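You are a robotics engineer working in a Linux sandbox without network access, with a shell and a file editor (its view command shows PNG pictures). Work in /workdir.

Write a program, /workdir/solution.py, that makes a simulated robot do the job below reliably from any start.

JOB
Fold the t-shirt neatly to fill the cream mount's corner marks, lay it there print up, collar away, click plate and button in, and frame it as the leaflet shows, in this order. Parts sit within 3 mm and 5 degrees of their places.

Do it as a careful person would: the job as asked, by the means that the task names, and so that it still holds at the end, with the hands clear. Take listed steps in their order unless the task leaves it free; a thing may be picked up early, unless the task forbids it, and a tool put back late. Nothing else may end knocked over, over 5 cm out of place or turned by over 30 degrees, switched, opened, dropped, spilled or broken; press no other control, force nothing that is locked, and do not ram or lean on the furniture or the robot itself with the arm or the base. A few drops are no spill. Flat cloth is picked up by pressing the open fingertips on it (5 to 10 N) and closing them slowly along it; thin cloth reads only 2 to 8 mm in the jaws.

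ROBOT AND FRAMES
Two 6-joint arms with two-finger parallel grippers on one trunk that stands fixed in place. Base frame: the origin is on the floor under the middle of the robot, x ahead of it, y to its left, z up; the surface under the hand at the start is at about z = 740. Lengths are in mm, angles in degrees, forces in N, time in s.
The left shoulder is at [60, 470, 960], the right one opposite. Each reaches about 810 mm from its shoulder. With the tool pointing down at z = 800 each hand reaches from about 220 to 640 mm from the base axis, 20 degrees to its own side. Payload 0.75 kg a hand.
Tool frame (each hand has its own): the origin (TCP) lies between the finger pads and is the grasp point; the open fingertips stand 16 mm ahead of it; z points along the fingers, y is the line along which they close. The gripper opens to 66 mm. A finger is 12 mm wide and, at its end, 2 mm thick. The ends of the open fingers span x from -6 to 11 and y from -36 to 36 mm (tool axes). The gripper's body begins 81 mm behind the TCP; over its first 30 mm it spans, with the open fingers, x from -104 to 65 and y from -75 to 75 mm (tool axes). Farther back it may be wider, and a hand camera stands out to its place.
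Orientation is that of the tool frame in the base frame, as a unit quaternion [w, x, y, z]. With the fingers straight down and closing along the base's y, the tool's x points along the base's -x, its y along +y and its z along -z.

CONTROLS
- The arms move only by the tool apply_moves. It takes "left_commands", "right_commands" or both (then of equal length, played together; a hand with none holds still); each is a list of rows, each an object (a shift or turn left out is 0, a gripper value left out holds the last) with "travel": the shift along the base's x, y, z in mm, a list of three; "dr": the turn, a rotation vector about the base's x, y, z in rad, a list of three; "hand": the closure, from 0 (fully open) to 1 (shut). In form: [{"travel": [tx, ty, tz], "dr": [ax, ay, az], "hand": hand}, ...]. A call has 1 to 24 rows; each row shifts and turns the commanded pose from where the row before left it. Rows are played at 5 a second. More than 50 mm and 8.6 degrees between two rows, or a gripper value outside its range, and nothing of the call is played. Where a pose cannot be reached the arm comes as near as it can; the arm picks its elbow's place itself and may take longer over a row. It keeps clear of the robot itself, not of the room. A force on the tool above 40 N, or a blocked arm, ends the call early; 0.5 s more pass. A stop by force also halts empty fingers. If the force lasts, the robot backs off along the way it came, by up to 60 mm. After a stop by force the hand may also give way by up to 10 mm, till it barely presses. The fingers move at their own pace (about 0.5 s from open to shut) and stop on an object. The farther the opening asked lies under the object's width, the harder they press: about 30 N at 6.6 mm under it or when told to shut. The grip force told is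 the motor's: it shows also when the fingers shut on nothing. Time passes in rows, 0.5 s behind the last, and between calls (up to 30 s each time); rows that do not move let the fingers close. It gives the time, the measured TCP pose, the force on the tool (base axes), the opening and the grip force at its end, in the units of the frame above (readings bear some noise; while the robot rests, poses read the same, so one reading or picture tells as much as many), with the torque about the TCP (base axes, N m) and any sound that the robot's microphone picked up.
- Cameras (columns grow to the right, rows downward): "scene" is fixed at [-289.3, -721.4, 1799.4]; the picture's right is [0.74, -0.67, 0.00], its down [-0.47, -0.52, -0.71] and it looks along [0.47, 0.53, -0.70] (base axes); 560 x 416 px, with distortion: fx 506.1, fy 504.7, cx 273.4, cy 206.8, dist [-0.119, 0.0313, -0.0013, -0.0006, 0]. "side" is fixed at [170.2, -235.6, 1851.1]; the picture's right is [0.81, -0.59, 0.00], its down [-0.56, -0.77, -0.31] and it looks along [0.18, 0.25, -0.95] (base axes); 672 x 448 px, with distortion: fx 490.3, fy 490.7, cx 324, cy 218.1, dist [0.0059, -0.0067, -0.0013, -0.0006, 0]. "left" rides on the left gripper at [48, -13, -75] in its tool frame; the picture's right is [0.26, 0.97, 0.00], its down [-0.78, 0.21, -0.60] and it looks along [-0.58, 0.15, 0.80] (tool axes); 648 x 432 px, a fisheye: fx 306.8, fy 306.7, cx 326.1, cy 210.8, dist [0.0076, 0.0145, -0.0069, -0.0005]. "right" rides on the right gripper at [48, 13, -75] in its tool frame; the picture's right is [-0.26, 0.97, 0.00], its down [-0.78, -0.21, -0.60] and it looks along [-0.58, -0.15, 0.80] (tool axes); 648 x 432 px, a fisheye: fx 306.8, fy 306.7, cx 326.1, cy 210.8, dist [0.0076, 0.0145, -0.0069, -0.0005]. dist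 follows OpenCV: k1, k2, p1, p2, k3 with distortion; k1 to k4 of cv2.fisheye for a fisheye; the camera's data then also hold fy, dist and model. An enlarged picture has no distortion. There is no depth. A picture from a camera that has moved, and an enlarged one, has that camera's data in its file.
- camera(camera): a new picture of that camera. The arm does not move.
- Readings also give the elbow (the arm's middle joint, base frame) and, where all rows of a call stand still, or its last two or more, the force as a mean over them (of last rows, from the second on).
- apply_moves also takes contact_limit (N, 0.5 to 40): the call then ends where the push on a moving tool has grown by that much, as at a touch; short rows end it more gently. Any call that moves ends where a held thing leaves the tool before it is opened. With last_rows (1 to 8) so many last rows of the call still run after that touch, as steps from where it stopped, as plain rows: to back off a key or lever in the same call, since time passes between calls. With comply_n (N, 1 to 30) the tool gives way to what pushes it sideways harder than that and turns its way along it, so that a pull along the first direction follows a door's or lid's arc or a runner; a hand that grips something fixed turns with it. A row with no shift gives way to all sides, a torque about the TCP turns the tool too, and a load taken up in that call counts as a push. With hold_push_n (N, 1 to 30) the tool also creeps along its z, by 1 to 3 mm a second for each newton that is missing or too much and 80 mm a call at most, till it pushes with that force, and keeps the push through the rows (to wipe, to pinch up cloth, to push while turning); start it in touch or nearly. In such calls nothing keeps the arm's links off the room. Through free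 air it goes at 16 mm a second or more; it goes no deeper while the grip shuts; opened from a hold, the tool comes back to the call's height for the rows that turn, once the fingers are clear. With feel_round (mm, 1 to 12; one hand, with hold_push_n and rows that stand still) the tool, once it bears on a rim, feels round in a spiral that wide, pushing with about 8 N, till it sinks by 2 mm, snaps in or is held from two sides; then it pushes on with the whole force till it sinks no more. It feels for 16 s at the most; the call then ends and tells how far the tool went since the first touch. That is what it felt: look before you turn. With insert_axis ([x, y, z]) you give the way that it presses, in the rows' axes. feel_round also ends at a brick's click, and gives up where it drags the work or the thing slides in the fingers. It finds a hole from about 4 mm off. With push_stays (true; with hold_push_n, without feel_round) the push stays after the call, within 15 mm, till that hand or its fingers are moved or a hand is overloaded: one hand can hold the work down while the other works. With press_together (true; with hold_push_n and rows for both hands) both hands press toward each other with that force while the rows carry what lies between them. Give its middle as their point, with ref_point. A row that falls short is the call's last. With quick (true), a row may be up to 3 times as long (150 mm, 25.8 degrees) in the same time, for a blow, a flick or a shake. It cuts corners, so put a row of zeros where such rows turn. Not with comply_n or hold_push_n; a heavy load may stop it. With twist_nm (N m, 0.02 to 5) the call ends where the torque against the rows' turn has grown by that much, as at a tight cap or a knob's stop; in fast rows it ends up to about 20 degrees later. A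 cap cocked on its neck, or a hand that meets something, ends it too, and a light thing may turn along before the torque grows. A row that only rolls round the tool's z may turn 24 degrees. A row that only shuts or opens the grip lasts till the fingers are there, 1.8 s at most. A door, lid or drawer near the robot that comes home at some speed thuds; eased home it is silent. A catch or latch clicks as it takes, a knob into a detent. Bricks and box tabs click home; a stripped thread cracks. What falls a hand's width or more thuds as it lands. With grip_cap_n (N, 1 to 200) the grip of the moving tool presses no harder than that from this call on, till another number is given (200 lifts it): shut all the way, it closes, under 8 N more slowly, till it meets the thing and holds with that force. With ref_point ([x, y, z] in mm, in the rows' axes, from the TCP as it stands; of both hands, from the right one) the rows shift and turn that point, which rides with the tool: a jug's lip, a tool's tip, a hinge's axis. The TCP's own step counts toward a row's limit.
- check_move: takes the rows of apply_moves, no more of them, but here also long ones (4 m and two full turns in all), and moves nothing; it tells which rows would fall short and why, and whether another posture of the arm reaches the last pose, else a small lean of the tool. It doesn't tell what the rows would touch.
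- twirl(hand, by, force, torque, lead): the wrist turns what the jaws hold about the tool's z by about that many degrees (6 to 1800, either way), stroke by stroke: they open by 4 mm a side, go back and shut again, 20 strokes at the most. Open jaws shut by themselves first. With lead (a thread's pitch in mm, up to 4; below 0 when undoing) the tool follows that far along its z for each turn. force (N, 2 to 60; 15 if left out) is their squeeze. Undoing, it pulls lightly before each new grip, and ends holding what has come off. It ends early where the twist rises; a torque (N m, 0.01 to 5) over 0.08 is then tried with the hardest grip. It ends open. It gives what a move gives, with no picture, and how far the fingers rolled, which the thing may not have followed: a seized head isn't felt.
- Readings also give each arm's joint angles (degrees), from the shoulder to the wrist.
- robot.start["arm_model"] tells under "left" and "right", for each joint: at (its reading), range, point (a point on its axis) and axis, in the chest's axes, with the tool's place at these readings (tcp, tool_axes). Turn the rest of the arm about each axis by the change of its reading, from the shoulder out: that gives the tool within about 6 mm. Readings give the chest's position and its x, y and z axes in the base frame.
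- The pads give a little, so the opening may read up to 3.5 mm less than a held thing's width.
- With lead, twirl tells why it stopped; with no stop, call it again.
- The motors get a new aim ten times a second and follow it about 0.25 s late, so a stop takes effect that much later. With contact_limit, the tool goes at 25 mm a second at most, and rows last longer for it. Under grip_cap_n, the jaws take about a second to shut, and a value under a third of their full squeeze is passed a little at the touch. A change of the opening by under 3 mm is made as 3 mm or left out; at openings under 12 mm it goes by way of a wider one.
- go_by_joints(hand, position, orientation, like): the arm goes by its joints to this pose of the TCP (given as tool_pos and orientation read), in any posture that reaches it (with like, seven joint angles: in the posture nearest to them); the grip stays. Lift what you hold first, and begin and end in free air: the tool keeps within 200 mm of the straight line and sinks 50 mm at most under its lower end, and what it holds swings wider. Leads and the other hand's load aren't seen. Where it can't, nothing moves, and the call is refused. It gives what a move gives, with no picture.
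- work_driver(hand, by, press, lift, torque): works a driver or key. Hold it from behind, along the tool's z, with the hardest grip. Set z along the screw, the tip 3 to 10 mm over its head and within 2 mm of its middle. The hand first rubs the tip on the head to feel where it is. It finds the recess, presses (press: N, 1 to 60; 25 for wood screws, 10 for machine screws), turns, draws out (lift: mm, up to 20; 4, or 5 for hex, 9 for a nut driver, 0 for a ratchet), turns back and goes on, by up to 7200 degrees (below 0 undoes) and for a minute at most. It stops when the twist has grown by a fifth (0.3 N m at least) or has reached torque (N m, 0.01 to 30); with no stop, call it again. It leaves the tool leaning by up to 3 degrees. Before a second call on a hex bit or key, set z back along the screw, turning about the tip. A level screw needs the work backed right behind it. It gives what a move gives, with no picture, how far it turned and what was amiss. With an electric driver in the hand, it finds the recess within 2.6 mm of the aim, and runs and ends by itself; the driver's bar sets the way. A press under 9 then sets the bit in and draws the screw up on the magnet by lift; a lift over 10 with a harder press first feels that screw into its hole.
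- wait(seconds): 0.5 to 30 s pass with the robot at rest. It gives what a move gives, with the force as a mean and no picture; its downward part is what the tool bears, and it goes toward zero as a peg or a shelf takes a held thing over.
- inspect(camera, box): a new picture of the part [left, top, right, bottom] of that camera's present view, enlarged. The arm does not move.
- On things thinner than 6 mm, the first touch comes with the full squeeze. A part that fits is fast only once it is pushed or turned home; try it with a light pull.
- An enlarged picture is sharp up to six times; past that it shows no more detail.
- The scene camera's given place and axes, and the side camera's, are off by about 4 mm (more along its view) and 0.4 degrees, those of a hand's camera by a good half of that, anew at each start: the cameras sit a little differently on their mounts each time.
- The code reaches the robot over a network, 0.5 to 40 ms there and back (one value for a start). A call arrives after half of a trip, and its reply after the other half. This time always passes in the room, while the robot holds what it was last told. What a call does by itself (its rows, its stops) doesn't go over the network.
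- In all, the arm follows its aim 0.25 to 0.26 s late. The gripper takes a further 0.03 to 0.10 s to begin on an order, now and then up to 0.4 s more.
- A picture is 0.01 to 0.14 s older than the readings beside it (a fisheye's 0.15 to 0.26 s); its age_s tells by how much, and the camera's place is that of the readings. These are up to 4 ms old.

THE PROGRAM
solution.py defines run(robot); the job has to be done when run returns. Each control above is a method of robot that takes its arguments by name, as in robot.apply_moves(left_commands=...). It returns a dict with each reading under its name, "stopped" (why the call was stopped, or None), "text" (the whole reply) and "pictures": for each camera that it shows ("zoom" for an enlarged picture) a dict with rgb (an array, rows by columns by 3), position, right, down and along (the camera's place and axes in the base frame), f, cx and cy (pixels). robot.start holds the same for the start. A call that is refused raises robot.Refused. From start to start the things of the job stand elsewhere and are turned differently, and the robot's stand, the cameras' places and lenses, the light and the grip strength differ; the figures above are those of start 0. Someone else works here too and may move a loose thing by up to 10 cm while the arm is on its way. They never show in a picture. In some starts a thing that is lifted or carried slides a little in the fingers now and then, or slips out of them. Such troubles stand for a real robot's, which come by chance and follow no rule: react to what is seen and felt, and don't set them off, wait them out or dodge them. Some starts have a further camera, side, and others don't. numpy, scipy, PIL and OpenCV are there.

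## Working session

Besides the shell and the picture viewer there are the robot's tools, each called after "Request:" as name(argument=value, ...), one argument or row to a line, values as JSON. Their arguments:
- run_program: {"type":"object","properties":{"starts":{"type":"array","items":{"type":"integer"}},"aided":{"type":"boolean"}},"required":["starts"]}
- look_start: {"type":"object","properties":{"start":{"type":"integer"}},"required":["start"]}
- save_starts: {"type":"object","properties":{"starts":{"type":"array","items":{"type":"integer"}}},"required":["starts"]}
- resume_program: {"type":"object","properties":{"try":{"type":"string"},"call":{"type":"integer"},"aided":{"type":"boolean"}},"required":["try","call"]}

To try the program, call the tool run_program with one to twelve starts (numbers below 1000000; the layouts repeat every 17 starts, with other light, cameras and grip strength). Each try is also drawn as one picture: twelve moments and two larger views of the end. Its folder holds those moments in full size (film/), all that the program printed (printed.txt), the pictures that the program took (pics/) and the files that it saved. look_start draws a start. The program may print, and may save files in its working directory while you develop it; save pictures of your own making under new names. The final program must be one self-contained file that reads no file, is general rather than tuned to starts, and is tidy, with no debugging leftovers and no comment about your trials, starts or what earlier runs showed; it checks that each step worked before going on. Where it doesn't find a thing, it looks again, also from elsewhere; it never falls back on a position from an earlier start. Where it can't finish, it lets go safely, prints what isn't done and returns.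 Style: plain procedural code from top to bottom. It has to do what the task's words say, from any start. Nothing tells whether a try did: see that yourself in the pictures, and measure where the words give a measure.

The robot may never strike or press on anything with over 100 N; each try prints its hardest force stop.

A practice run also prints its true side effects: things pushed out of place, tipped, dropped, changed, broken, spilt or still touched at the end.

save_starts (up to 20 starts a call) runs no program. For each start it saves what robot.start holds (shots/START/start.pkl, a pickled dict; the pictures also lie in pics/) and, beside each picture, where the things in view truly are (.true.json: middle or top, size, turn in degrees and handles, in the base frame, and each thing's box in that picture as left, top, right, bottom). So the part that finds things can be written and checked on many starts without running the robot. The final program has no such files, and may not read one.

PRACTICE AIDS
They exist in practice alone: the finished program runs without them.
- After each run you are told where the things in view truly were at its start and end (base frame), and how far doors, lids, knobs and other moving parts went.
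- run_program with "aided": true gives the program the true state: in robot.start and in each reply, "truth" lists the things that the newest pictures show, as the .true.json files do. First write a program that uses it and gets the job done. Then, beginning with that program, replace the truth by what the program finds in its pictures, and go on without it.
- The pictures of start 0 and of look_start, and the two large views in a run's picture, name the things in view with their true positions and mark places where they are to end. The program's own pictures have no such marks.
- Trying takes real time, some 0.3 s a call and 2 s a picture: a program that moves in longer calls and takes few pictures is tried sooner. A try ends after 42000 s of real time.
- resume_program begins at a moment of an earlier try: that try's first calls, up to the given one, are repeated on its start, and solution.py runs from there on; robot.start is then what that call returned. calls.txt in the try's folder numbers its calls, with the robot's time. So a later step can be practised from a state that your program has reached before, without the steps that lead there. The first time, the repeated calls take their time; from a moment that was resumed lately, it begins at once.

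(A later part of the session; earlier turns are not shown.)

```bash
cd /workdir; ls -la dev tools | head -80; wc -l dev/*.py; cat dev/base.py
```

```text
dev:
total 160
drwxr-xr-x  2 agent agent  4096 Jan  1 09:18 .
drwxr-xr-x 10 agent agent  4096 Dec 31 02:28 ..
-rw-r--r--  1 agent agent  5031 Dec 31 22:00 an.py
-rw-r--r--  1 agent agent 10934 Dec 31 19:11 base.py
-rw-r--r--  1 agent agent  7834 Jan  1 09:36 devtools.py
-rw-r--r--  1 agent agent  1054 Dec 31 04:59 e034.txt
-rw-r--r--  1 agent agent   425 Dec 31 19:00 e050.txt
-rw-r--r--  1 agent agent   117 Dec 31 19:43 full.txt
-rw-r--r--  1 agent agent   391 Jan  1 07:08 full_mix.txt
-rw-r--r--  1 agent agent   183 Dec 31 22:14 full_noside.txt
-rw-r--r--  1 agent agent   946 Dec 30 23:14 geo.py
-rw-r--r--  1 agent agent  1105 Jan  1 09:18 half.txt
-rw-r--r--  1 agent agent  8049 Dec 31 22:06 p_1vision.py
-rw-r--r--  1 agent agent 10049 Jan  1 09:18 p_2calib.py
-rw-r--r--  1 agent agent 10152 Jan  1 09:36 p_3things.py
-rw-r--r--  1 agent agent 18965 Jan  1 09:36 p_4parts.py
-rw-r--r--  1 agent agent  5621 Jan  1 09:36 p_5frame.py
-rw-r--r--  1 agent agent  7458 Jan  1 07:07 p_6shirt.py
-rw-r--r--  1 agent agent 17188 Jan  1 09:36 p_7fold.py
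-rw-r--r--  1 agent agent   969 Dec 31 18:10 p_8run.py
-rw-r--r--  1 agent agent  1907 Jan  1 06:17 tow.txt

tools:
total 60
drwxr-xr-x  3 agent agent 4096 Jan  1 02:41 .
drwxr-xr-x 10 agent agent 4096 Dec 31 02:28 ..
drwxr-xr-x  2 agent agent 4096 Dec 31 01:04 __pycache__
-rwxr-xr-x  1 agent agent  218 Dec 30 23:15 b
-rwxr-xr-x  1 agent agent  972 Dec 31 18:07 cloth
-rwxr-xr-x  1 agent agent  454 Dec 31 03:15 g
-rwxr-xr-x  1 agent agent  484 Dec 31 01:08 l
-rwxr-xr-x  1 agent agent  833 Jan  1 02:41 laid
-rwxr-xr-x  1 agent agent  833 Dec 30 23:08 mont.py
-rw-r--r--  1 agent agent  463 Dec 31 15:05 moves
-rwxr-xr-x  1 agent agent  875 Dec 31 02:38 o
-rwxr-xr-x  1 agent agent 1533 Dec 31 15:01 parts
-rwxr-xr-x  1 agent agent  567 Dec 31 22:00 pk
-rw-r--r--  1 agent agent  495 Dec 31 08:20 rep.py
-rwxr-xr-x  1 agent agent  810 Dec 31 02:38 v
    69 dev/an.py
   292 dev/base.py
   117 dev/devtools.py
    18 dev/geo.py
   196 dev/p_1vision.py
   206 dev/p_2calib.py
   210 dev/p_3things.py
   416 dev/p_4parts.py
   121 dev/p_5frame.py
   159 dev/p_6shirt.py
   360 dev/p_7fold.py
    31 dev/p_8run.py
  2195 total
"""Folds the t-shirt onto the mount, clicks plate and button in and sets the frame round it."""
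import re
from types import SimpleNamespace

import cv2
import numpy as np
from scipy.optimize import least_squares
from scipy.spatial import cKDTree
from scipy.spatial.transform import Rotation

HANDS = ('left', 'right')
SIDE = {'left': 1, 'right': -1}
UP = np.array([0.0, 0.0, 1.0])
TABLE = 740.0
BOARD = TABLE + 9
TIP = 16.0
UPPER_ARM, FOREARM, WRIST, ELBOW_SET = 305.9, 300.0, 199.8, 11.3
STIFFNESS = 1000 * np.array([230, 230, 200, 80, 80, 80])

robot = None
S = SimpleNamespace()


class Stuck(Exception):
    """A step of the job could not be done."""


# ---------------------------------------------------------------- geometry

def vec(*a):
    return np.array(a, float)


def norm(v):
    return float(np.linalg.norm(v))


def unit(v):
    return np.asarray(v, float) / max(norm(v), 1e-9)


def turn(rotation_vector):
    return Rotation.from_rotvec(rotation_vector).as_matrix()


def rotvec(R):
    return Rotation.from_matrix(R).as_rotvec()


def about_up(angle):
    return turn(UP * np.radians(angle))


def heading(angle):
    return about_up(angle)[:, 0]


def angle_of(v):
    return float(np.degrees(np.arctan2(v[1], v[0])))


def nearest(angle, to, period=180):
    return to + (angle - to + period / 2) % period - period / 2


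def level(p, z=TABLE):
    return vec(p[0], p[1], z)


def mirrored(half):
    return np.vstack([half, (half * (1, -1))[::-1]])


def attitude(yaw=0.0, lean=(0.0, 0.0)):
    """Fingers down, turned by yaw from closing along y, tips leaning toward lean (degrees, in x and y)."""
    return turn(np.radians([lean[1], -lean[0], 0.0])) @ about_up(yaw) @ np.diag([-1.0, 1.0, -1.0])


# ---------------------------------------------------------------- the arms

def shoulder(hand):
    return vec(60, 470 * SIDE[hand], 960)


def bearing(hand, p):
    return angle_of(np.asarray(p, float) - shoulder(hand))


def posture(hand, p, R):
    """Elbow and wrist for a tool pose, and the arm's margin to being stretched out or straight in the wrist."""
    wrist = p - WRIST * R[:, 2]
    w = wrist - shoulder(hand)
    d, outward = norm(w), unit(level(w, 0))
    spread = np.arccos(np.clip((UPPER_ARM ** 2 + d * d - FOREARM ** 2) / (2 * UPPER_ARM * d), -1, 1))
    tilt = np.arctan2(norm(w[:2]), w[2]) - spread
    elbow = shoulder(hand) + UPPER_ARM * (np.sin(tilt) * outward + np.cos(tilt) * UP)
    forearm_lean, tool_lean = (np.degrees(np.arctan2(v @ outward, -v[2])) for v in (wrist - elbow, R[:, 2]))
    return elbow, wrist, min(UPPER_ARM + FOREARM - 4 - d, 4 * (67 + ELBOW_SET - np.degrees(tilt)), forearm_lean - tool_lean)


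def arm_effects(hand, p, R, point):
    """Shift of a point on the tool and turn of the tool, for a radian of each joint and a mm of the arm's foot."""
    elbow, wrist, _ = posture(hand, p, R)
    across, forearm = heading(bearing(hand, wrist) + 90), unit(wrist - elbow)
    axes = [(shoulder(hand), UP), (shoulder(hand), across), (elbow, across), (wrist, forearm),
            (wrist, unit(np.cross(forearm, R[:, 2]))), (wrist, R[:, 2])]
    return np.c_[np.transpose([np.r_[np.cross(axis, point - origin), axis] for origin, axis in axes]), np.eye(6, 3)]


def offset_pose(hand, p, R, sign):
    """From a pose as read to the true one (sign 1) or back (sign -1)."""
    x = sign * arm_effects(hand, p, R, p) @ S.arm_error[hand]
    return p + x[:3], turn(x[3:]) @ R


def read_pose(hand):
    w, x, y, z = S.now[hand + '_orientation']
    return vec(*S.now[hand + '_tool_pos']), Rotation.from_quat([x, y, z, w]).as_matrix()


def pose(hand):
    """True place of the fingertips' middle, and attitude."""
    p, R = offset_pose(hand, *read_pose(hand), 1)
    return p + TIP * R[:, 2], R


def tip_of(hand):
    return pose(hand)[0]


def aim_of(hand):
    return S.aim[hand][0]


def force(hand):
    return vec(*S.now[hand + '_contact_force'])


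def gap(hand):
    return S.now[hand + '_finger_gap']


def note(reply):
    S.now.update({k: v for k, v in reply.items() if k != 'pictures'})
    S.clicks += bool(re.search(r'heard.*(snap|click)', reply['text']))
    return reply


def command_for(hand, p, R, push):
    """The pose to command so that the arm comes to read p, R while its fingertips push down with a force.

    It leads by the joints' sag, by their friction and by how far they yield to that force.
    """
    J = arm_effects(hand, p, R, p)[:, :6]
    before, Q = S.reading[hand]
    weights = np.repeat([1, 200], 3)
    turned = np.linalg.lstsq(J * weights[:, None], np.r_[p - before, rotvec(R @ Q.T)] * weights, rcond=0.02)[0]
    S.sense[hand], S.reading[hand] = np.clip(S.sense[hand] + np.degrees(turned) / 0.12, -1, 1), (p, R)
    elbow, wrist, _ = posture(hand, p, R)
    reach, forearm = norm((wrist - shoulder(hand))[:2]), norm((wrist - elbow)[:2])
    sag, play = vec(0, -0.0024 * reach, -0.002 * forearm, 0, 0, 0), vec(0.28, 0.0013 * reach, 0.0019 * forearm, 0.06, 0.12, 0.28)
    yielded = -push * arm_effects(hand, p, R, p + TIP * R[:, 2])[2, :6] / STIFFNESS
    lead = J @ (np.radians(sag + play * S.sense[hand]) + yielded)
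    return p + lead[:3], turn(lead[3:]) @ R


def take_stand(hand, keep_aim=False):
    """Reckons the next rows from where the hand has got to."""
    if not keep_aim:
        S.aim[hand], S.push[hand] = pose(hand), 0.0
    S.reading[hand] = read_pose(hand)
    S.sent[hand] = command_for(hand, *read_pose(hand), S.push[hand])


def begin(given):
    global robot
    robot = given
    S.now, S.reading, S.sent, S.aim, S.opening, S.push = {}, {}, {}, {}, {}, {}
    S.sense = {h: np.zeros(6) for h in HANDS}
    S.arm_error = {h: np.zeros(9) for h in HANDS}
    S.lens_error = {name: np.zeros(6) for name in robot.start['pictures']}
    S.cameras = {name: {**c, 'rgb': None, 'size': c['rgb'].shape[1::-1]} for name, c in robot.start['pictures'].items()}
    S.tint = {name: tint_of(c) for name, c in robot.start['pictures'].items()}
    S.clicks, S.shirt_laid, S.seen = 0, False, {}
    note(robot.start)
    for h in HANDS:
        take_stand(h)
        S.opening[h] = min(gap(h), 66.0)


def spare_reach(hand, tip, R):
    return posture(hand, tip - TIP * R[:, 2], R)[2]


def within_reach(hand, tip, R):
    """The attitude, leant outward or inward as little as the arm needs to get to this point."""
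    axis, leant = heading(bearing(hand, tip) - 90), []
    for angle in sorted(range(-35, 55), key=abs):
        leant.append(turn(np.radians(angle) * axis) @ R)
        if spare_reach(hand, tip, leant[-1]) > 8:
            return leant[-1]
    return max(leant, key=lambda each: spare_reach(hand, tip, each))


def way(tip=None, R=None, opening=None, push=0.0, speed=240.0, rows=1):
    """A waypoint of the fingertips; place, attitude and opening stay as they are if left out."""
    return SimpleNamespace(state=(tip, R, opening, push), speed=speed, rows=rows)


def wrist_turn(hand, start, end):
    """The turn about the vertical between two poses, the way round that the wrist's range allows."""
    first, last = (nearest(angle_of(-R[:, 0]), bearing(hand, tip), 360) for tip, R, *_ in (start, end))
    return last - first


def plan(legs):
    """Poses, openings and pushes, row by row, for legs that each give a waypoint by hand. The hands keep in step."""
    hands = [h for h in HANDS if any(h in leg for leg in legs)]
    at = {h: (*S.aim[h], S.opening[h], S.push[h]) for h in hands}
    steps = []
    for leg in legs:
        to = {**at, **{h: tuple(old if new is None else new for old, new in zip(at[h], w.state)) for h, w in leg.items()}}
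        spin = {h: wrist_turn(h, at[h], to[h]) for h in hands}
        lean = {h: rotvec(about_up(-spin[h]) @ to[h][1] @ at[h][1].T) for h in hands}
        n = int(np.ceil(max(max(w.rows, norm(to[h][0] - at[h][0]) * 5 / w.speed - 1e-6, np.hypot(spin[h], np.degrees(norm(lean[h]))) / 8)
                            for h, w in leg.items())))
        for s in np.arange(1, n + 1) / n:
            step = {}
            for h in hands:
                tip, opening, push = (at[h][i] + s * (to[h][i] - at[h][i]) for i in (0, 2, 3))
                step[h] = (tip, within_reach(h, tip, about_up(s * spin[h]) @ turn(s * lean[h]) @ at[h][1]), opening, push)
            steps.append(step)
        at = to
    return steps


def rows_for(step):
    """Command rows by hand that lead to one planned step, each within a row's limits."""
    moves = {}
    for h, (tip, R, opening, push) in step.items():
        p, Q = command_for(h, *offset_pose(h, tip - TIP * R[:, 2], R, -1), push)
        moves[h] = (p - S.sent[h][0], rotvec(Q @ S.sent[h][1].T), 1 - float(np.clip(opening, 0, 66)) / 66)
        S.sent[h], S.aim[h], S.opening[h], S.push[h] = (p, Q), (tip, R), opening, push
    n = 1 + int(max(max(norm(shift) / 49.9, np.degrees(norm(spin)) / 8.55) for shift, spin, _ in moves.values()))
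    return n * [{h: {'travel': (shift / n).tolist(), 'dr': (spin / n).tolist(), 'hand': closure}
                 for h, (shift, spin, closure) in moves.items()}]


def move(legs, **options):
    """Plays the legs, going on past any step that falls short. False if the robot was stopped."""
    steps = plan(legs)
    hands = list(steps[0])
    while steps:
        rows = [(index, row) for index, step in enumerate(steps) for row in rows_for(step)]
        for played in (rows[first:first + 24] for first in range(0, len(rows), 24)):
            reply = note(robot.apply_moves(**{h + '_commands': [row[h] for _, row in played] for h in hands}, **options))
            short = re.search(r'out of reach.*?row (\d+)', reply['text'])
            if short or reply['stopped']:
                break
        for h in hands:
            take_stand(h, keep_aim=not reply['stopped'])
        if reply['stopped']:
            return False
        steps = steps[played[int(short[1]) - 1 if short else -1][0] + 1:]
    return True


def go(hand, *ways, **options):
    return move([{hand: w} for w in ways], **options)


def go_both(*pairs, **options):
    return move([dict(zip(HANDS, pair)) for pair in pairs], **options)


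def settle(*hands, within=1.5, degrees=1.0, rounds=3):
    """Goes on toward their aims till the hands rest there."""
    for _ in range(rounds):
        off = [h for h in hands if norm((aim_of(h) - tip_of(h)) * (1, 1, 0.6)) > within
               or np.degrees(norm(rotvec(S.aim[h][1] @ pose(h)[1].T))) > degrees]
        if not off or not move([{h: way() for h in off}]):
            break


def home_in(hand, tip, R, within=0.6):
    """Comes down to a pose, each time by the same way, so that the joints' friction errs alike and can be allowed for."""
    aside = 5 * heading(bearing(hand, tip) + 135)
    for _ in range(3):
        go(hand, way(tip + aside + 8 * UP, R), way(), way(tip + 8 * UP), way(tip, speed=20))
        if norm((tip_of(hand) - tip)[:2]) < within:
            break
    S.aim[hand] = level(tip_of(hand), tip[2]), pose(hand)[1]
```

```bash
cd /workdir; cat dev/p_1vision.py dev/p_2calib.py dev/p_3things.py
```

```text
# ---------------------------------------------------------------- cameras

def project(c, points):
    d = np.asarray(points, float) - c['position']
    x, y, z = d @ c['right'], d @ c['down'], d @ c['along']
    k = c.get('dist')
    if c.get('model') == 'fisheye':
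        r = np.maximum(np.hypot(x, y), 1e-9)
        t = np.minimum(np.arctan2(r, z), 1.5)
        g = t * (1 + k[0] * t ** 2 + k[1] * t ** 4 + k[2] * t ** 6 + k[3] * t ** 8) / r
        u, v = x * g, y * g
    else:
        z = np.maximum(z, 1e-3)
        u, v = x / z, y / z
        if k is not None:
            r2 = np.minimum(u * u + v * v, 1.5)
            g = 1 + k[0] * r2 + k[1] * r2 ** 2 + k[4] * r2 ** 3
            u, v = (u * g + 2 * k[2] * u * v + k[3] * (r2 + 2 * u * u),
                    v * g + k[2] * (r2 + 2 * v * v) + 2 * k[3] * u * v)
    return np.stack([c['f'] * u + c['cx'], c.get('fy', c['f']) * v + c['cy']], -1)


def sample(image, uv, border=np.nan):
    flat = np.asarray(uv, np.float32).reshape(len(uv), -1, 2)
    values = cv2.remap(image, flat[..., 0], flat[..., 1], cv2.INTER_LINEAR, borderValue=border)
    return values.reshape(uv.shape[:-1] + image.shape[2:])


def moved(c, x):
    R = turn(x[3:])
    return {**c, 'position': c['position'] + x[:3], **{k: R @ c[k] for k in ('right', 'down', 'along')}}


def tint_of(c):
    """Gains that give the table its usual green in a camera's pictures."""
    rgb = chart(c, vec(450, 0, TABLE), (200, 450), 4.0).rgb
    red, warm = hues(rgb)
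    table = (abs(warm - red - 0.36) < 0.2) & (rgb[..., 1] > 50) & (rgb.max(-1) < 240)
    return np.exp([-np.median(np.r_[red[table] + 0.2, 0]), 0, np.median(np.r_[warm[table] - 0.15, 0])])


def corrected(name, c):
    """A picture without its colour cast and with its camera at the calibrated pose."""
    x = S.lens_error[name]
    if name in HANDS:
        p, R = read_pose(name)
        x = np.r_[R @ x[:3], R @ x[3:]] + arm_effects(name, p, R, c['position']) @ S.arm_error[name]
    if c['rgb'] is not None:
        c = {**c, 'rgb': np.where(c['rgb'] < 254, np.minimum(c['rgb'] * S.tint[name] + 0.5, 255), 255).astype(np.uint8)}
    return moved(c, x)


def picture(name):
    """A new picture. A hand's camera lags, so its arm is given time to come to rest."""
    if name in HANDS:
        note(robot.wait(seconds=0.5))
        take_stand(name, keep_aim=True)
    return corrected(name, robot.camera(camera=name)['pictures'][name])


def enlarged(name, c, centre, half, axes=np.eye(3)):
    """An enlarged picture of a square in the plane of the first two axes, from the camera that c describes."""
    size = vec(*S.cameras[name]['size'])
    uv = project(c, centre + half * vec([1, 1, 0], [1, -1, 0], [-1, 1, 0], [-1, -1, 0]) @ axes.T)
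    box = np.r_[np.clip(uv.min(0), 0, size - 40), np.clip(uv.max(0), 40, size)]
    return corrected(name, robot.inspect(camera=name, box=[int(v) for v in box])['pictures']['zoom'])


def fixed_cameras():
    """Names of the fixed cameras; first the overhead one, which looks down most steeply."""
    return sorted(set(S.cameras) - set(HANDS), key=lambda name: S.cameras[name]['along'][2])


def view(name, centre, half):
    return enlarged(name, corrected(name, S.cameras[name]), centre, half)


def chart(c, centre, half, step=1.0, axes=np.eye(3)):
    """The picture laid onto the plane through centre; rows go along the first axis, columns along the second."""
    s, t = (np.arange(-h, h + step / 2, step) for h in np.broadcast_to(half, 2))
    points = centre + np.stack(np.meshgrid(s, t, [0.0], indexing='ij'), -1)[:, :, 0] @ axes.T
    return SimpleNamespace(rgb=sample(c['rgb'], project(c, points), 0), points=points, step=step)


def square_to(eye, centre):
    """Axes of the plane through a point that lies square to the line of sight; the third points at the eye."""
    toward = unit(eye - centre)
    across = unit(np.cross(UP, toward))
    return np.c_[np.cross(across, toward), across, toward]


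def hues(rgb):
    """Logarithms of red over green and of green over blue."""
    v = np.log(cv2.blur(rgb.astype(np.float32), (3, 3)) + 2)
    return v[..., 0] - v[..., 1], v[..., 1] - v[..., 2]


def yellow(rgb):
    red, warm = hues(rgb)
    return (red > -0.07) & (warm - 0.7 * red > 0.42) & (rgb.max(-1) > 40)


def green(rgb):
    red, warm = hues(rgb)
    return (warm - red > 0.19) & (red < -0.04)


def blue(rgb):
    return (hues(rgb)[1] < -0.15) & (rgb[..., 2] > 30)


def white(rgb):
    red, warm = hues(rgb)
    return (abs(warm - red) < 0.19) & (abs(red) < 0.12) & (rgb[..., 1] > 70)


def dark(rgb):
    return ~green(rgb) & (abs(hues(rgb)[0]) < 0.25) & (rgb.max(-1) < 120)


def pale(rgb):
    red, warm = hues(rgb)
    return (red > -0.08) & (red < 0.25) & (abs(warm - 0.7 * red - 0.1) < 0.3) & (rgb[..., 1] > 0.45 * np.percentile(rgb[..., 1], 99))


def disc(n):
    return cv2.getStructuringElement(cv2.MORPH_ELLIPSE, (int(n) | 1, int(n) | 1))


def opened(mask, n):
    return cv2.morphologyEx(mask.astype(np.uint8), cv2.MORPH_OPEN, disc(n)) > 0


def closed(mask, n):
    return cv2.morphologyEx(mask.astype(np.uint8), cv2.MORPH_CLOSE, disc(n)) > 0


def outlines(m, mask):
    """Outlines of the patches of a mask on a chart, in the base frame, the largest first."""
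    found = cv2.findContours(mask.astype(np.uint8), cv2.RETR_LIST, cv2.CHAIN_APPROX_NONE)[0]
    return [m.points[line[:, 0, 1], line[:, 0, 0]] for line in sorted(found, key=cv2.contourArea, reverse=True)]


def area(line):
    return cv2.contourArea(line[:, :2].astype(np.float32))


def box_round(line, toward=0.0):
    """The tightest rectangle round an outline: middle, yaw (the one nearest to toward), length and width."""
    yaw = nearest(cv2.minAreaRect(line[:, :2].astype(np.float32))[2], toward, 90)
    local = line @ about_up(yaw)
    length, width = np.ptp(local[:, :2], axis=0)
    return SimpleNamespace(middle=about_up(yaw) @ (local.min(0) + local.max(0)) / 2, yaw=yaw, length=length, width=width)


def off_box(half):
    return lambda q: (abs(q[..., :2]) - half).max(-1)


def best_match(m, mask, bands, reach, turn_step):
    """Where and how turned a pattern matches a mask best. bands gives its parts, each with what a full cover of it scores."""
    s = np.arange(-reach, reach + m.step / 2, m.step)
    grid = np.stack(np.meshgrid(s, s, [0.0], indexing='ij'), -1)[:, :, 0]
    best = SimpleNamespace(score=-np.inf)
    for yaw in range(-90, 90, turn_step):
        weights = sum(worth * band / band.sum() for worth, band in bands(grid @ about_up(yaw)))
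        score = cv2.filter2D(mask.astype(np.float32), -1, weights, borderType=cv2.BORDER_REPLICATE)
        if score.max() > best.score:
            best = SimpleNamespace(score=score.max(), middle=m.points[np.unravel_index(score.argmax(), score.shape)], R=about_up(yaw))
    return best


def fit_solid(views, distance, height, top, R, spreads, scale):
    """Pose of an upright prism whose silhouette fits the outlines seen from each eye, and the outlines' misses.

    distance tells how far points lie outside its cross-section; spreads, how far off the first guess may be.
    """
    eyes = np.vstack([np.broadcast_to(eye, line.shape) for eye, line in views])
    rays = np.vstack([line for _, line in views]) - eyes

    def misses(x, use):
        Q = turn(x[3:]) @ R
        start, ahead = (eyes[use] - top - x[:3]) @ Q, rays[use] @ Q
        return np.min([distance(start - ahead * (start[:, 2:] + depth) / ahead[:, 2:])
                       for depth in np.linspace(0, height, 7 if height else 1)], 0)

    def softened(y, use, tolerance):
        off = misses(y, use)
        return np.r_[np.sign(off) * np.sqrt(np.log1p((off / tolerance) ** 2) * 30 / max(len(off), 1)) * tolerance / scale, y / spreads]

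    x, every = np.zeros(6), slice(None)
    for tolerance in (4 * scale, 2 * scale, scale):
        x = least_squares(softened, x, args=(abs(misses(x, every)) < 5 * tolerance, tolerance), x_scale=spreads, ftol=1e-4).x
    return SimpleNamespace(top=top + x[:3], R=turn(x[3:]) @ R, misses=abs(misses(x, every)))


# ---------------------------------------------------------------- the mount, and calibration by it

MOUNT = vec(135, 95)
MARKS = vec(90, 76.2)


def on_mount(x, y, z=BOARD):
    return level(S.mount + vec(x, y, 0), z)


def spot_mount(c, centre, half):
    """Middle of the pale rectangle of the mount's size, or None."""
    m = chart(c, centre, half, 4.0)
    mask = pale(m.rgb).astype(np.float32)
    inner, outer = (tuple(int(v) for v in (MOUNT[::-1] + rim) / 2) for rim in (0, 20))
    inside, whole = (cv2.boxFilter(mask, -1, k, normalize=False, borderType=cv2.BORDER_CONSTANT) for k in (inner, outer))
    score = inside / np.prod(inner) - (whole - inside) / (np.prod(outer) - np.prod(inner))
    return m.points[np.unravel_index(score.argmax(), score.shape)] if score.max() > 0.55 else None


def mount_lines():
    """Points along the mount's edges and corner marks, the ways across them, and which lie on marks."""
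    points, across, marks = [], [], []
    for corner in vec([1, 1], [-1, 1], [-1, -1], [1, -1]):
        for axis in np.eye(2):
            along = corner * axis[::-1]
            for half, inward, mark in ((MOUNT, np.linspace(6, MOUNT @ abs(along) - 4, 12), False),
                                       (MARKS, np.linspace(4, 13, 4), True)):
                points += [on_mount(*(corner * half - along * s)) for s in inward]
                across += len(inward) * [np.r_[corner * axis, 0]]
                marks += len(inward) * [mark]
    return np.array(points), np.array(across), np.array(marks)


def sight_mount(c, x):
    """How far a picture's camera stands off its pose, refined from x on the mount's edges and marks; or None."""
    shade = cv2.GaussianBlur(c['rgb'][..., 0].astype(np.float32), (0, 0), 0.7)
    fingers = opened(closed((c['rgb'].max(2) < 100) & ~green(c['rgb']), 3), 11)
    shade[cv2.dilate(fingers.astype(np.uint8), disc(7)) > 0] = np.nan
    points, across, marks = mount_lines()
    index = np.arange(len(points))
    for reach in (16, 8, 5, 3, 3):
        seen = moved(c, x)
        uv = project(seen, points)
        normal = (project(seen, points + np.cross(across, UP)) - uv)[:, ::-1] * (1, -1)
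        normal *= np.sign(((project(seen, points + across) - uv) * normal).sum(1, keepdims=True))
        normal /= np.maximum(np.linalg.norm(normal, axis=1, keepdims=True), 1e-9)
        s = np.arange(-reach - 3, reach + 3.1, 0.5)
        probe = sample(shade, uv[:, None] + s[:, None] * normal[:, None])
        score = np.nan_to_num(np.where(marks[:, None], np.minimum(probe[:, :-12], probe[:, 12:]) - probe[:, 6:-6],
                                       probe[:, 4:-8] - probe[:, 8:-4]))
        k = np.clip(score.argmax(1), 1, score.shape[1] - 2)
        before, peak, after = (score[index, k + i] for i in (-1, 0, 1))
        found = uv + normal * (s[k + 6] + 0.25 * np.clip((before - after) / (before - 2 * peak + after - 1e-6), -2, 2))[:, None]
        use = (peak > 20) & (~marks | (reach < 6))

        def misses(y):
            return np.r_[((project(moved(c, y), points[use]) - found[use]) * normal[use]).sum(1), y[:3] / 60, y[3:] / 0.3]

        fit = least_squares(misses, x, loss='cauchy', f_scale=reach / 6, x_scale=[1, 1, 1, 0.005, 0.005, 0.005])
        x = fit.x
    good = abs(fit.fun[:-6]) < 0.7
    if good.sum() < max(60, 72 - marks[use][good].sum()) or norm(x[:3]) > 32:
        return None
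    return SimpleNamespace(off=x, covariance=0.5 ** 2 * np.linalg.inv(fit.jac.T @ fit.jac + 1e-9 * np.eye(6)), points=good.sum())


def sight_mount_afar(c):
    """The same for a camera that may be some degrees off, or see only a part of the mount."""
    found = spot_mount(c, S.mount, 330)
    guesses = [S.mount] if found is None else [found + vec(x, 0, 0) for x in (0, -20, 20)]
    fits = [sight_mount(c, np.r_[0, 0, 0, np.cross(unit(each - c['position']), unit(S.mount - c['position']))]) for each in guesses]
    return max(filter(None, fits), key=lambda fit: fit.points, default=None)


def sight_fingers(hand, pictures):
    """Shift of a hand's camera in tool axes, judged by where the open fingers' corners show; or None."""
    c, (p, R) = pictures[-1], read_pose(hand)
    shade = np.max([each['rgb'][..., 1] for each in pictures], 0).astype(np.float32)
    corners = p + vec([8.7, gap(hand) / 2 + 1, TIP], [8.7, -gap(hand) / 2 - 1, TIP]) @ R.T
    window = np.stack(np.meshgrid(*2 * [np.arange(-26, 26, 0.25)]), -1)
    found = []
    for corner in corners:
        uv = project(c, corner)
        ahead = window @ unit(project(c, corner + R @ vec(1, 0, 1)) - uv)
        patch = sample(shade, uv + window, 0)
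        dark = opened(patch < (np.percentile(patch, 5) + np.percentile(patch[ahead > 5], 15)) / 2, 5)
        if not dark.any():
            return None
        found.append(uv + window[dark & (ahead > ahead[dark].max() - 0.5)].mean(0))
    fit = least_squares(lambda x: np.r_[(project(c, corners - R @ x) - found).ravel(), x / 10], np.zeros(3))
    return fit.x if abs(fit.fun).max() < 1.5 and norm(fit.x) < 9 else None


def lookouts(hand):
    """Places from which a hand's camera sees the mount."""
    y = max(S.mount[1] + 300, -60)
    tips = {'right': [on_mount(-150, 0, 920), on_mount(-20, -110, 930), vec(420, y - 100, 960)],
            'left': [vec(370, y, 990), vec(470, y + 10, 930), vec(330, y - 60, 920)]}[hand]
    return tips + [tip + 70 * UP for tip in tips]


def look_from(hand, tip):
    go(hand, way(tip, attitude(angle_of(S.mount - tip) - 8 * SIDE[hand]), 66), way())
    return picture(hand)


def sightings_by(hand):
    """Sightings of the mount by a hand's camera, each with what the unknown errors would add to it."""
    sightings, pictures = [], []
    for tip in lookouts(hand):
        if len(sightings) == 3:
            break
        c, (p, R) = look_from(hand, tip), read_pose(hand)
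        pictures.append(c)
        sighting = sight_mount_afar(c)
        if sighting is not None:
            effects = np.c_[np.kron(np.eye(2), R), arm_effects(hand, p, R, c['position'])]
            sightings.append((hand, 1, effects, sighting.off, sighting.covariance + np.diag(np.repeat([0.6, 0.0025], 3) ** 2)))
    if len(sightings) < 2:
        raise Stuck('the %s hand could not be calibrated on the mount' % hand)
    shift = sight_fingers(hand, pictures)
    if shift is not None:
        sightings.append((hand, 0, np.eye(3, 15), shift, 0.7 ** 2 * np.eye(3)))
    return sightings


def solve_errors(sightings):
    """Finds the mount's place and the errors of cameras and joints that explain the sightings best."""
    spreads = {'mount': vec(30, 30)}
    for name in S.cameras:
        spreads[name] = (np.repeat([2.5, 0.004, 0.015, 0.005, 0.04, 6], [3, 3, 1, 2, 3, 3]) if name in HANDS
                         else np.repeat([5, 0.008], 3))
    ends = dict(zip(spreads, np.cumsum([len(v) for v in spreads.values()])))
    columns = {name: slice(ends[name] - len(spreads[name]), ends[name]) for name in spreads}
    weight = np.diag(np.concatenate(list(spreads.values())) ** -2.0)
    pull = np.zeros(len(weight))
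    for name, by_mount, effects, x, covariance in sightings:
        A = np.zeros((len(x), len(weight)))
        A[:, columns['mount']] = -by_mount * np.eye(len(x), 2)
        A[:, columns[name]] = effects
        weight += A.T @ np.linalg.solve(covariance, A)
        pull += A.T @ np.linalg.solve(covariance, x)
    errors = np.linalg.solve(weight, pull)
    S.mount = S.mount + np.r_[errors[:2], 0]
    for name in S.cameras:
        S.lens_error[name] = errors[columns[name]][:6]
    for h in HANDS:
        S.arm_error[h] = errors[columns[h]][6:]
        take_stand(h)


def clearance(hand, tip, points):
    """How far an arm keeps from the overhead camera's lines of sight to some points."""
    elbow, wrist, _ = posture(hand, tip, attitude())
    eye = S.cameras[fixed_cameras()[0]]['position']
    arm = np.vstack([np.linspace(a, b, 8) for a, b in ((shoulder(hand), elbow), (elbow, wrist), (wrist, tip))])
    return np.linalg.norm(np.cross((arm - eye)[:, None], [unit(p - eye) for p in points]), axis=2).min()


def rest(hand):
    """The waypoint where a hand is out of the overhead camera's way, above all to the place being watched."""
    table = [vec(x, y, TABLE) for x in (250, 420, 600) for y in range(-450, 301, 75)]
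    watched = [S.watched + vec(x, y, 0) for x in (-170, 0, 170) for y in (-170, 0, 170)]
    stands = ((170, 640, 1040), (70, 680, 1040), (260, 850, 950), (70, 910, 950), (330, 600, 1000), (480, 680, 950), (380, 880, 950))
    tip = max((vec(x, y * SIDE[hand], z) for x, y, z in stands),
              key=lambda each: min(clearance(hand, each, table), 85) + 4 * min(clearance(hand, each, watched), 75))
    return way(tip, attitude(bearing(hand, tip) - 27 * SIDE[hand]))


def stand_back(*hands):
    move([{h: way(level(aim_of(h), max(aim_of(h)[2], 860))) for h in hands}, {h: rest(h) for h in hands}])


def calibrate():
    S.watched = vec(470, -250, TABLE)
    go_both([rest(h) for h in HANDS], [way(), way()])
    for name in 2 * fixed_cameras():
        S.mount = spot_mount(picture(name), vec(480, -100, BOARD), (340, 700))
        if S.mount is not None:
            break
    else:
        raise Stuck('the mount was not found')
    sightings = []
    for name in fixed_cameras():
        sighting = sight_mount_afar(view(name, S.mount, 200))
        if sighting is not None:
            sightings.append((name, 1, np.eye(6), sighting.off, sighting.covariance))
    for h in ('right', 'left'):
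        sightings += sightings_by(h)
        go(h, rest(h))
    solve_errors(sightings)


def two_views(centre, half):
    """Pictures of a place by the mount from two sides. If there is one fixed camera only, the right hand's helps out."""
    pictures = [view(name, centre, half) for name in fixed_cameras()]
    if len(pictures) > 1:
        return pictures
    if norm(aim_of('right') - centre) < half:
        return pictures + [picture('right')]
    pictures.append(look_from('right', lookouts('right')[1]))
    stand_back('right')
    return pictures


# ---------------------------------------------------------------- finding things

FRAME, FRAME_WALL, FRAME_HEIGHT = vec(150.5, 110.5), 13.6, 48.0
FRAME_TOP = TABLE + FRAME_HEIGHT
LABEL, BUTTON_RADIUS, PART_HEIGHT, PEG = vec(30, 8), 12.0, 10.0, 7.0
PART_TOP = TABLE + PEG + PART_HEIGHT
BUTTON_STANCES = ((0, 12.0), (32, 10.2), (93, 12.2), (180, 5.0))
LYING, HELD = vec(8, 8, 0.1, 0.001, 0.001, 0.05), vec(8, 8, 8, 0.05, 0.05, 0.05)


def spot_frame(c):
    """Rough pose of the frame as it lies on the table, or None."""
    def bands(q):
        off = abs(off_box(FRAME)(q) + FRAME_WALL / 2)
        return (1, off < 6), (-1, abs(off - 14) < 5)

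    top, foot = (chart(c, on_mount(-20, 300, z), (260, 620), 4.0) for z in (FRAME_TOP - 3, TABLE + 3))
    match = best_match(top, white(top.rgb) & white(foot.rgb), bands, 200, 3)
    return SimpleNamespace(top=level(match.middle, FRAME_TOP), R=match.R) if match.score > 0.3 else None


def sight_frame(guess, pictures):
    """The frame's pose, refined on its outline against the table, or None. With one picture only, it is taken to lie level."""
    views = []
    for c in pictures:
        m = chart(c, guess.top - 24 * UP, FRAME + 80, 0.7, about_up(angle_of(guess.R[:, 0])))
        lit = cv2.erode((m.rgb.max(-1) > 45).astype(np.uint8), disc(7))
        table = closed(opened(green(m.rgb), 3), 3)
        edge = table ^ np.roll(table, 1, 0) | table ^ np.roll(table, 1, 1)
        eye, line = c['position'], m.points[edge & (lit > 0)][::4]
        beside_mount = [off_box(MOUNT)(eye + (line - eye) * (z - eye[2]) / (line[:, 2:] - eye[2]) - S.mount) > 2.5 for z in (TABLE, BOARD)]
        views.append((eye, line[np.all(beside_mount, 0)]))
    fit = fit_solid(views, off_box(FRAME), FRAME_HEIGHT, guess.top, guess.R, HELD if len(views) > 1 else LYING, 0.5)
    return fit if (fit.misses < 1.2).sum() > 110 * len(views) else None


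def frame_near(guess):
    """The frame's pose if it lies about as guessed, or None. Over the mount it may lie askew."""
    if abs(guess.top - S.mount)[1] < MOUNT[1] + abs(guess.R[1, :2]) @ FRAME:
        return sight_frame(guess, two_views(guess.top, 215))
    return next(filter(None, (sight_frame(guess, [view(name, guess.top, 215)]) for name in fixed_cameras())), None)


def locate_frame(near=None):
    """The frame's pose as the fixed cameras show it, or None."""
    found = near and frame_near(near)
    for name in [] if found else fixed_cameras():
        guess = spot_frame(picture(name))
        found = guess and frame_near(guess)
        if found:
            break
    return found


def find_frame(near=None):
    """The frame's pose. If the fixed cameras do not show it, the left hand's looks too."""
    found = locate_frame(near)
    for y in (420, 620):
        if not found:
            go('left', way(on_mount(-170, y, 1100), attitude(-20), 66), way())
            c = picture('left')
            stand_back(*HANDS)
            guess = spot_frame(c)
            found = guess and sight_frame(guess, [c]) or locate_frame()
    if not found:
        raise Stuck('the frame was not found')
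    return found


def spot_button(c, centre, half, step=1.0):
    """Outline of the blue button, or None."""
    m = chart(c, centre, half, step)
    lines = [line for line in outlines(m, opened(closed(blue(m.rgb), 3 / step), 8 / step))
             if max(200, 1.1 * np.linalg.norm(line - line.mean(0), axis=1).max() ** 2) < area(line) < 1000]
    return min(lines, key=lambda line: norm(line.mean(0) - centre), default=None)


def spot_label(c, centre, half, step=1.0):
    """Outline of the plate's bright label within its dark rim, or None."""
    m = chart(c, centre, half, step)
    red = m.rgb[..., 0]
    brightest, coloured = cv2.dilate(red, disc(max(3 / step, 7))), ~green(m.rgb) & (red > 55)
    for share in (0.6, 0.75, 0.85, 0.45):
        for line in outlines(m, coloured & (red > share * brightest)):
            if 450 < area(line) < 1150:
                box = box_round(line)
                width, length = sorted((box.length, box.width))
                if abs(length - 2 * LABEL[0]) < 6 and 9 < width < 19 and area(line) > 0.8 * length * width:
                    return line
    return None


def spot_flank(c, centre, half, step=1.0):
    """Corners of the dark band that the plate shows when it lies on its side or back, with label or pegs by it; or None."""
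    def bands(q):
        s, d = abs(q[..., 0]), abs(q[..., 1])
        return (1, (s < 31) & (d < 4.5)), (-1, (abs(s - 42) < 4) & (d < 5)), (-0.7, (s < 31) & (abs(d - 22) < 4))

    m = chart(c, centre, half, max(step, 0.8))
    match = best_match(m, dark(m.rgb), bands, 48, 4)
    coloured = sum(hues(chart(c, match.middle, (28, 16), 0.4, match.R).rgb)) > 0.35
    return match.middle + mirrored(vec([-32, 5], [32, 5])) @ match.R[:, :2].T if match.score > 0.8 and coloured.mean() > 0.008 else None


def peg_side(c, middle, yaw):
    """The way that the brown pegs point from a plate that lies on its side."""
    def brown(side):
        spots = [chart(c, middle + about_up(yaw) @ vec(s, 10 * side, -8), 5, 0.3, about_up(yaw)) for s in (-20, 20, -7, 7)]
        return np.dot([hues(m.rgb)[0].mean() for m in spots], (1, 1, -1, -1))

    say('pegs', brown(1), brown(-1))
    return max((1, -1), key=brown) * heading(yaw + 90)


def sight_pegs_up(c, middle, yaw):
    """Pose of a plate that lies on its back, where its pegs show against its dark underside; or None."""
    m = chart(c, middle - 5 * UP, (40, 24), 0.3, about_up(yaw))
    pegs = [line.mean(0) for line in outlines(m, opened((hues(m.rgb)[0] > 0.22) | ~dark(m.rgb) & ~green(m.rgb), 7)) if 6 < area(line) < 60]
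    pegs = [peg for peg in pegs if dark(chart(c, peg, 6, 0.3, about_up(yaw)).rgb).mean() > 0.6]
    if len(pegs) != 2 or abs(norm(pegs[0] - pegs[1]) - 40) > 5:
        return None
    return SimpleNamespace(top=np.mean(pegs, 0) - 15 * UP, R=attitude(angle_of(pegs[0] - pegs[1])))


def long_way(line):
    box = box_round(line)
    return box.middle, box.yaw + 90 * (box.width > box.length)


def sight_plate(c, line):
    """Pose of the plate's top from its label's outline, its first axis the way that the words run."""
    middle, yaw = long_way(line)
    fit = min((fit_solid([(c['position'], line[::3])], off_box(LABEL), 0, middle, about_up(yaw) @ turn([roll, 0, 0]),
                         vec(5, 5, 5, 0.4, 0.1, 0.2), 0.2) for roll in (-0.5, 0, 0.5)),
              key=lambda each: np.minimum(each.misses, 0.5).mean())
    s, t = np.arange(-21, 21.1, 0.25), np.arange(-1.5, 1.6, 0.25)
    shade = sample(c['rgb'][..., 0].astype(np.float32),
                   project(c, fit.top + s[:, None, None] * fit.R[:, 0] + t[:, None] * fit.R[:, 1]), 0).mean(1)
    first_gap, last_gap = (shade[abs(s - at) < 0.9].mean() / shade[abs(abs(s - at) - 2.8) < 1.3].mean() for at in (-17, 17))
    if last_gap > first_gap:
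        fit.R = fit.R @ about_up(180)
    say('words', round(abs(first_gap - last_gap), 2))
    return fit


def tangent_planes(c, line, ways):
    """Outward normals of the planes through the camera that touch an outline from some directions."""
    rays = line - c['position']
    ahead = unit(rays.mean(0))
    ways = ways - np.outer(np.dot(ways, ahead), ahead)
    normals = ways - np.outer((rays / (rays @ ahead)[:, None] @ ways.T).max(0), ahead)
    return normals / np.linalg.norm(normals, axis=1, keepdims=True)


def fit_button(c, normals, middle, R, spreads):
    """The button with these axes, its disc shifted from middle so as to touch the planes best.

    Its cost tells how badly it fits, and whether the brown peg shows where it should.
    """
    slope = normals @ R[:, 2]
    extent = (BUTTON_RADIUS - 1) * np.sqrt(1 - np.minimum(slope ** 2, 1)) + (PART_HEIGHT / 2 - 1) * abs(slope) + 1
    off = wanted = normals @ (c['position'] - middle) - extent
    for tolerance in (30, 2, 1, 0.5, 0.25, 0.25, 0.25):
        weighted = normals.T * 12 / len(off) / (tolerance ** 2 + off ** 2) * max(tolerance / 0.25, 1) ** 2
        shift = np.linalg.solve(weighted @ normals + np.diag(spreads ** -2.0), weighted @ wanted)
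        off = wanted - normals @ shift
    cost = 6 * np.log1p((off / 0.25) ** 2).mean() + norm(shift / spreads) ** 2 / 2
    peg = middle + shift - 9.5 * R[:, 2]
    if unit(c['position'] - peg) @ R[:, 2] < 0.25:
        cost += 2 if np.median(hues(chart(c, peg, 1.2, 0.3, square_to(c['position'], peg)).rgb)[0]) < 0.13 else -2
    return SimpleNamespace(top=middle + shift + PART_HEIGHT / 2 * R[:, 2], R=R, cost=cost)


def ground_under(p):
    """Height of what a part rests on at a place, and how well that is known."""
    off = abs(p - S.mount)[:2]
    if S.shirt_laid and (off < MARKS + 3).all():
        return BOARD + 12, 8
    return (BOARD if (off < MOUNT).all() else TABLE), (4 if abs(max(off - MOUNT)) < 12 else 1.5)


def sight_button(c, line):
    """Pose of a button that stands on its peg, has tipped, stands on its rim or lies upside down."""
    normals = tangent_planes(c, line, [heading(angle) for angle in range(0, 360, 6)])
    ray, (ground, spread) = line.mean(0) - c['position'], ground_under(line.mean(0))
    fits = [fit_button(c, normals, c['position'] + ray * (ground + height - c['position'][2]) / ray[2],
                       about_up(yaw) @ turn([0, np.radians(tilt), 0]), vec(20, 20, spread))
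            for tilt, height in BUTTON_STANCES for yaw in range(0, 360 if tilt % 180 else 1, 10)]
    best = min(fits[1:], key=lambda each: each.cost)
    say('costs', round(fits[0].cost, 2), round(best.cost, 2))
    return best if best.cost < 0.7 * fits[0].cost - 0.2 else fits[0]


def middle_of(part):
    return part.top - PART_HEIGHT / 2 * part.R[:, 2]


def tilt_of(thing):
    return float(np.degrees(np.arccos(np.clip(thing.R[2, 2], -1, 1))))


def find_hole(c, place):
    """The peg hole near where it is expected, or None."""
    m = chart(c, place, 11, 0.2)
    red = m.rgb[..., 0]
    dots = [line.mean(0) for line in outlines(m, red < 0.55 * np.percentile(red, 70))
            if 9 < area(line) < 30 and np.ptp(line, axis=0).max() < 7]
    return min(dots, key=lambda dot: norm(dot - place), default=None)
```

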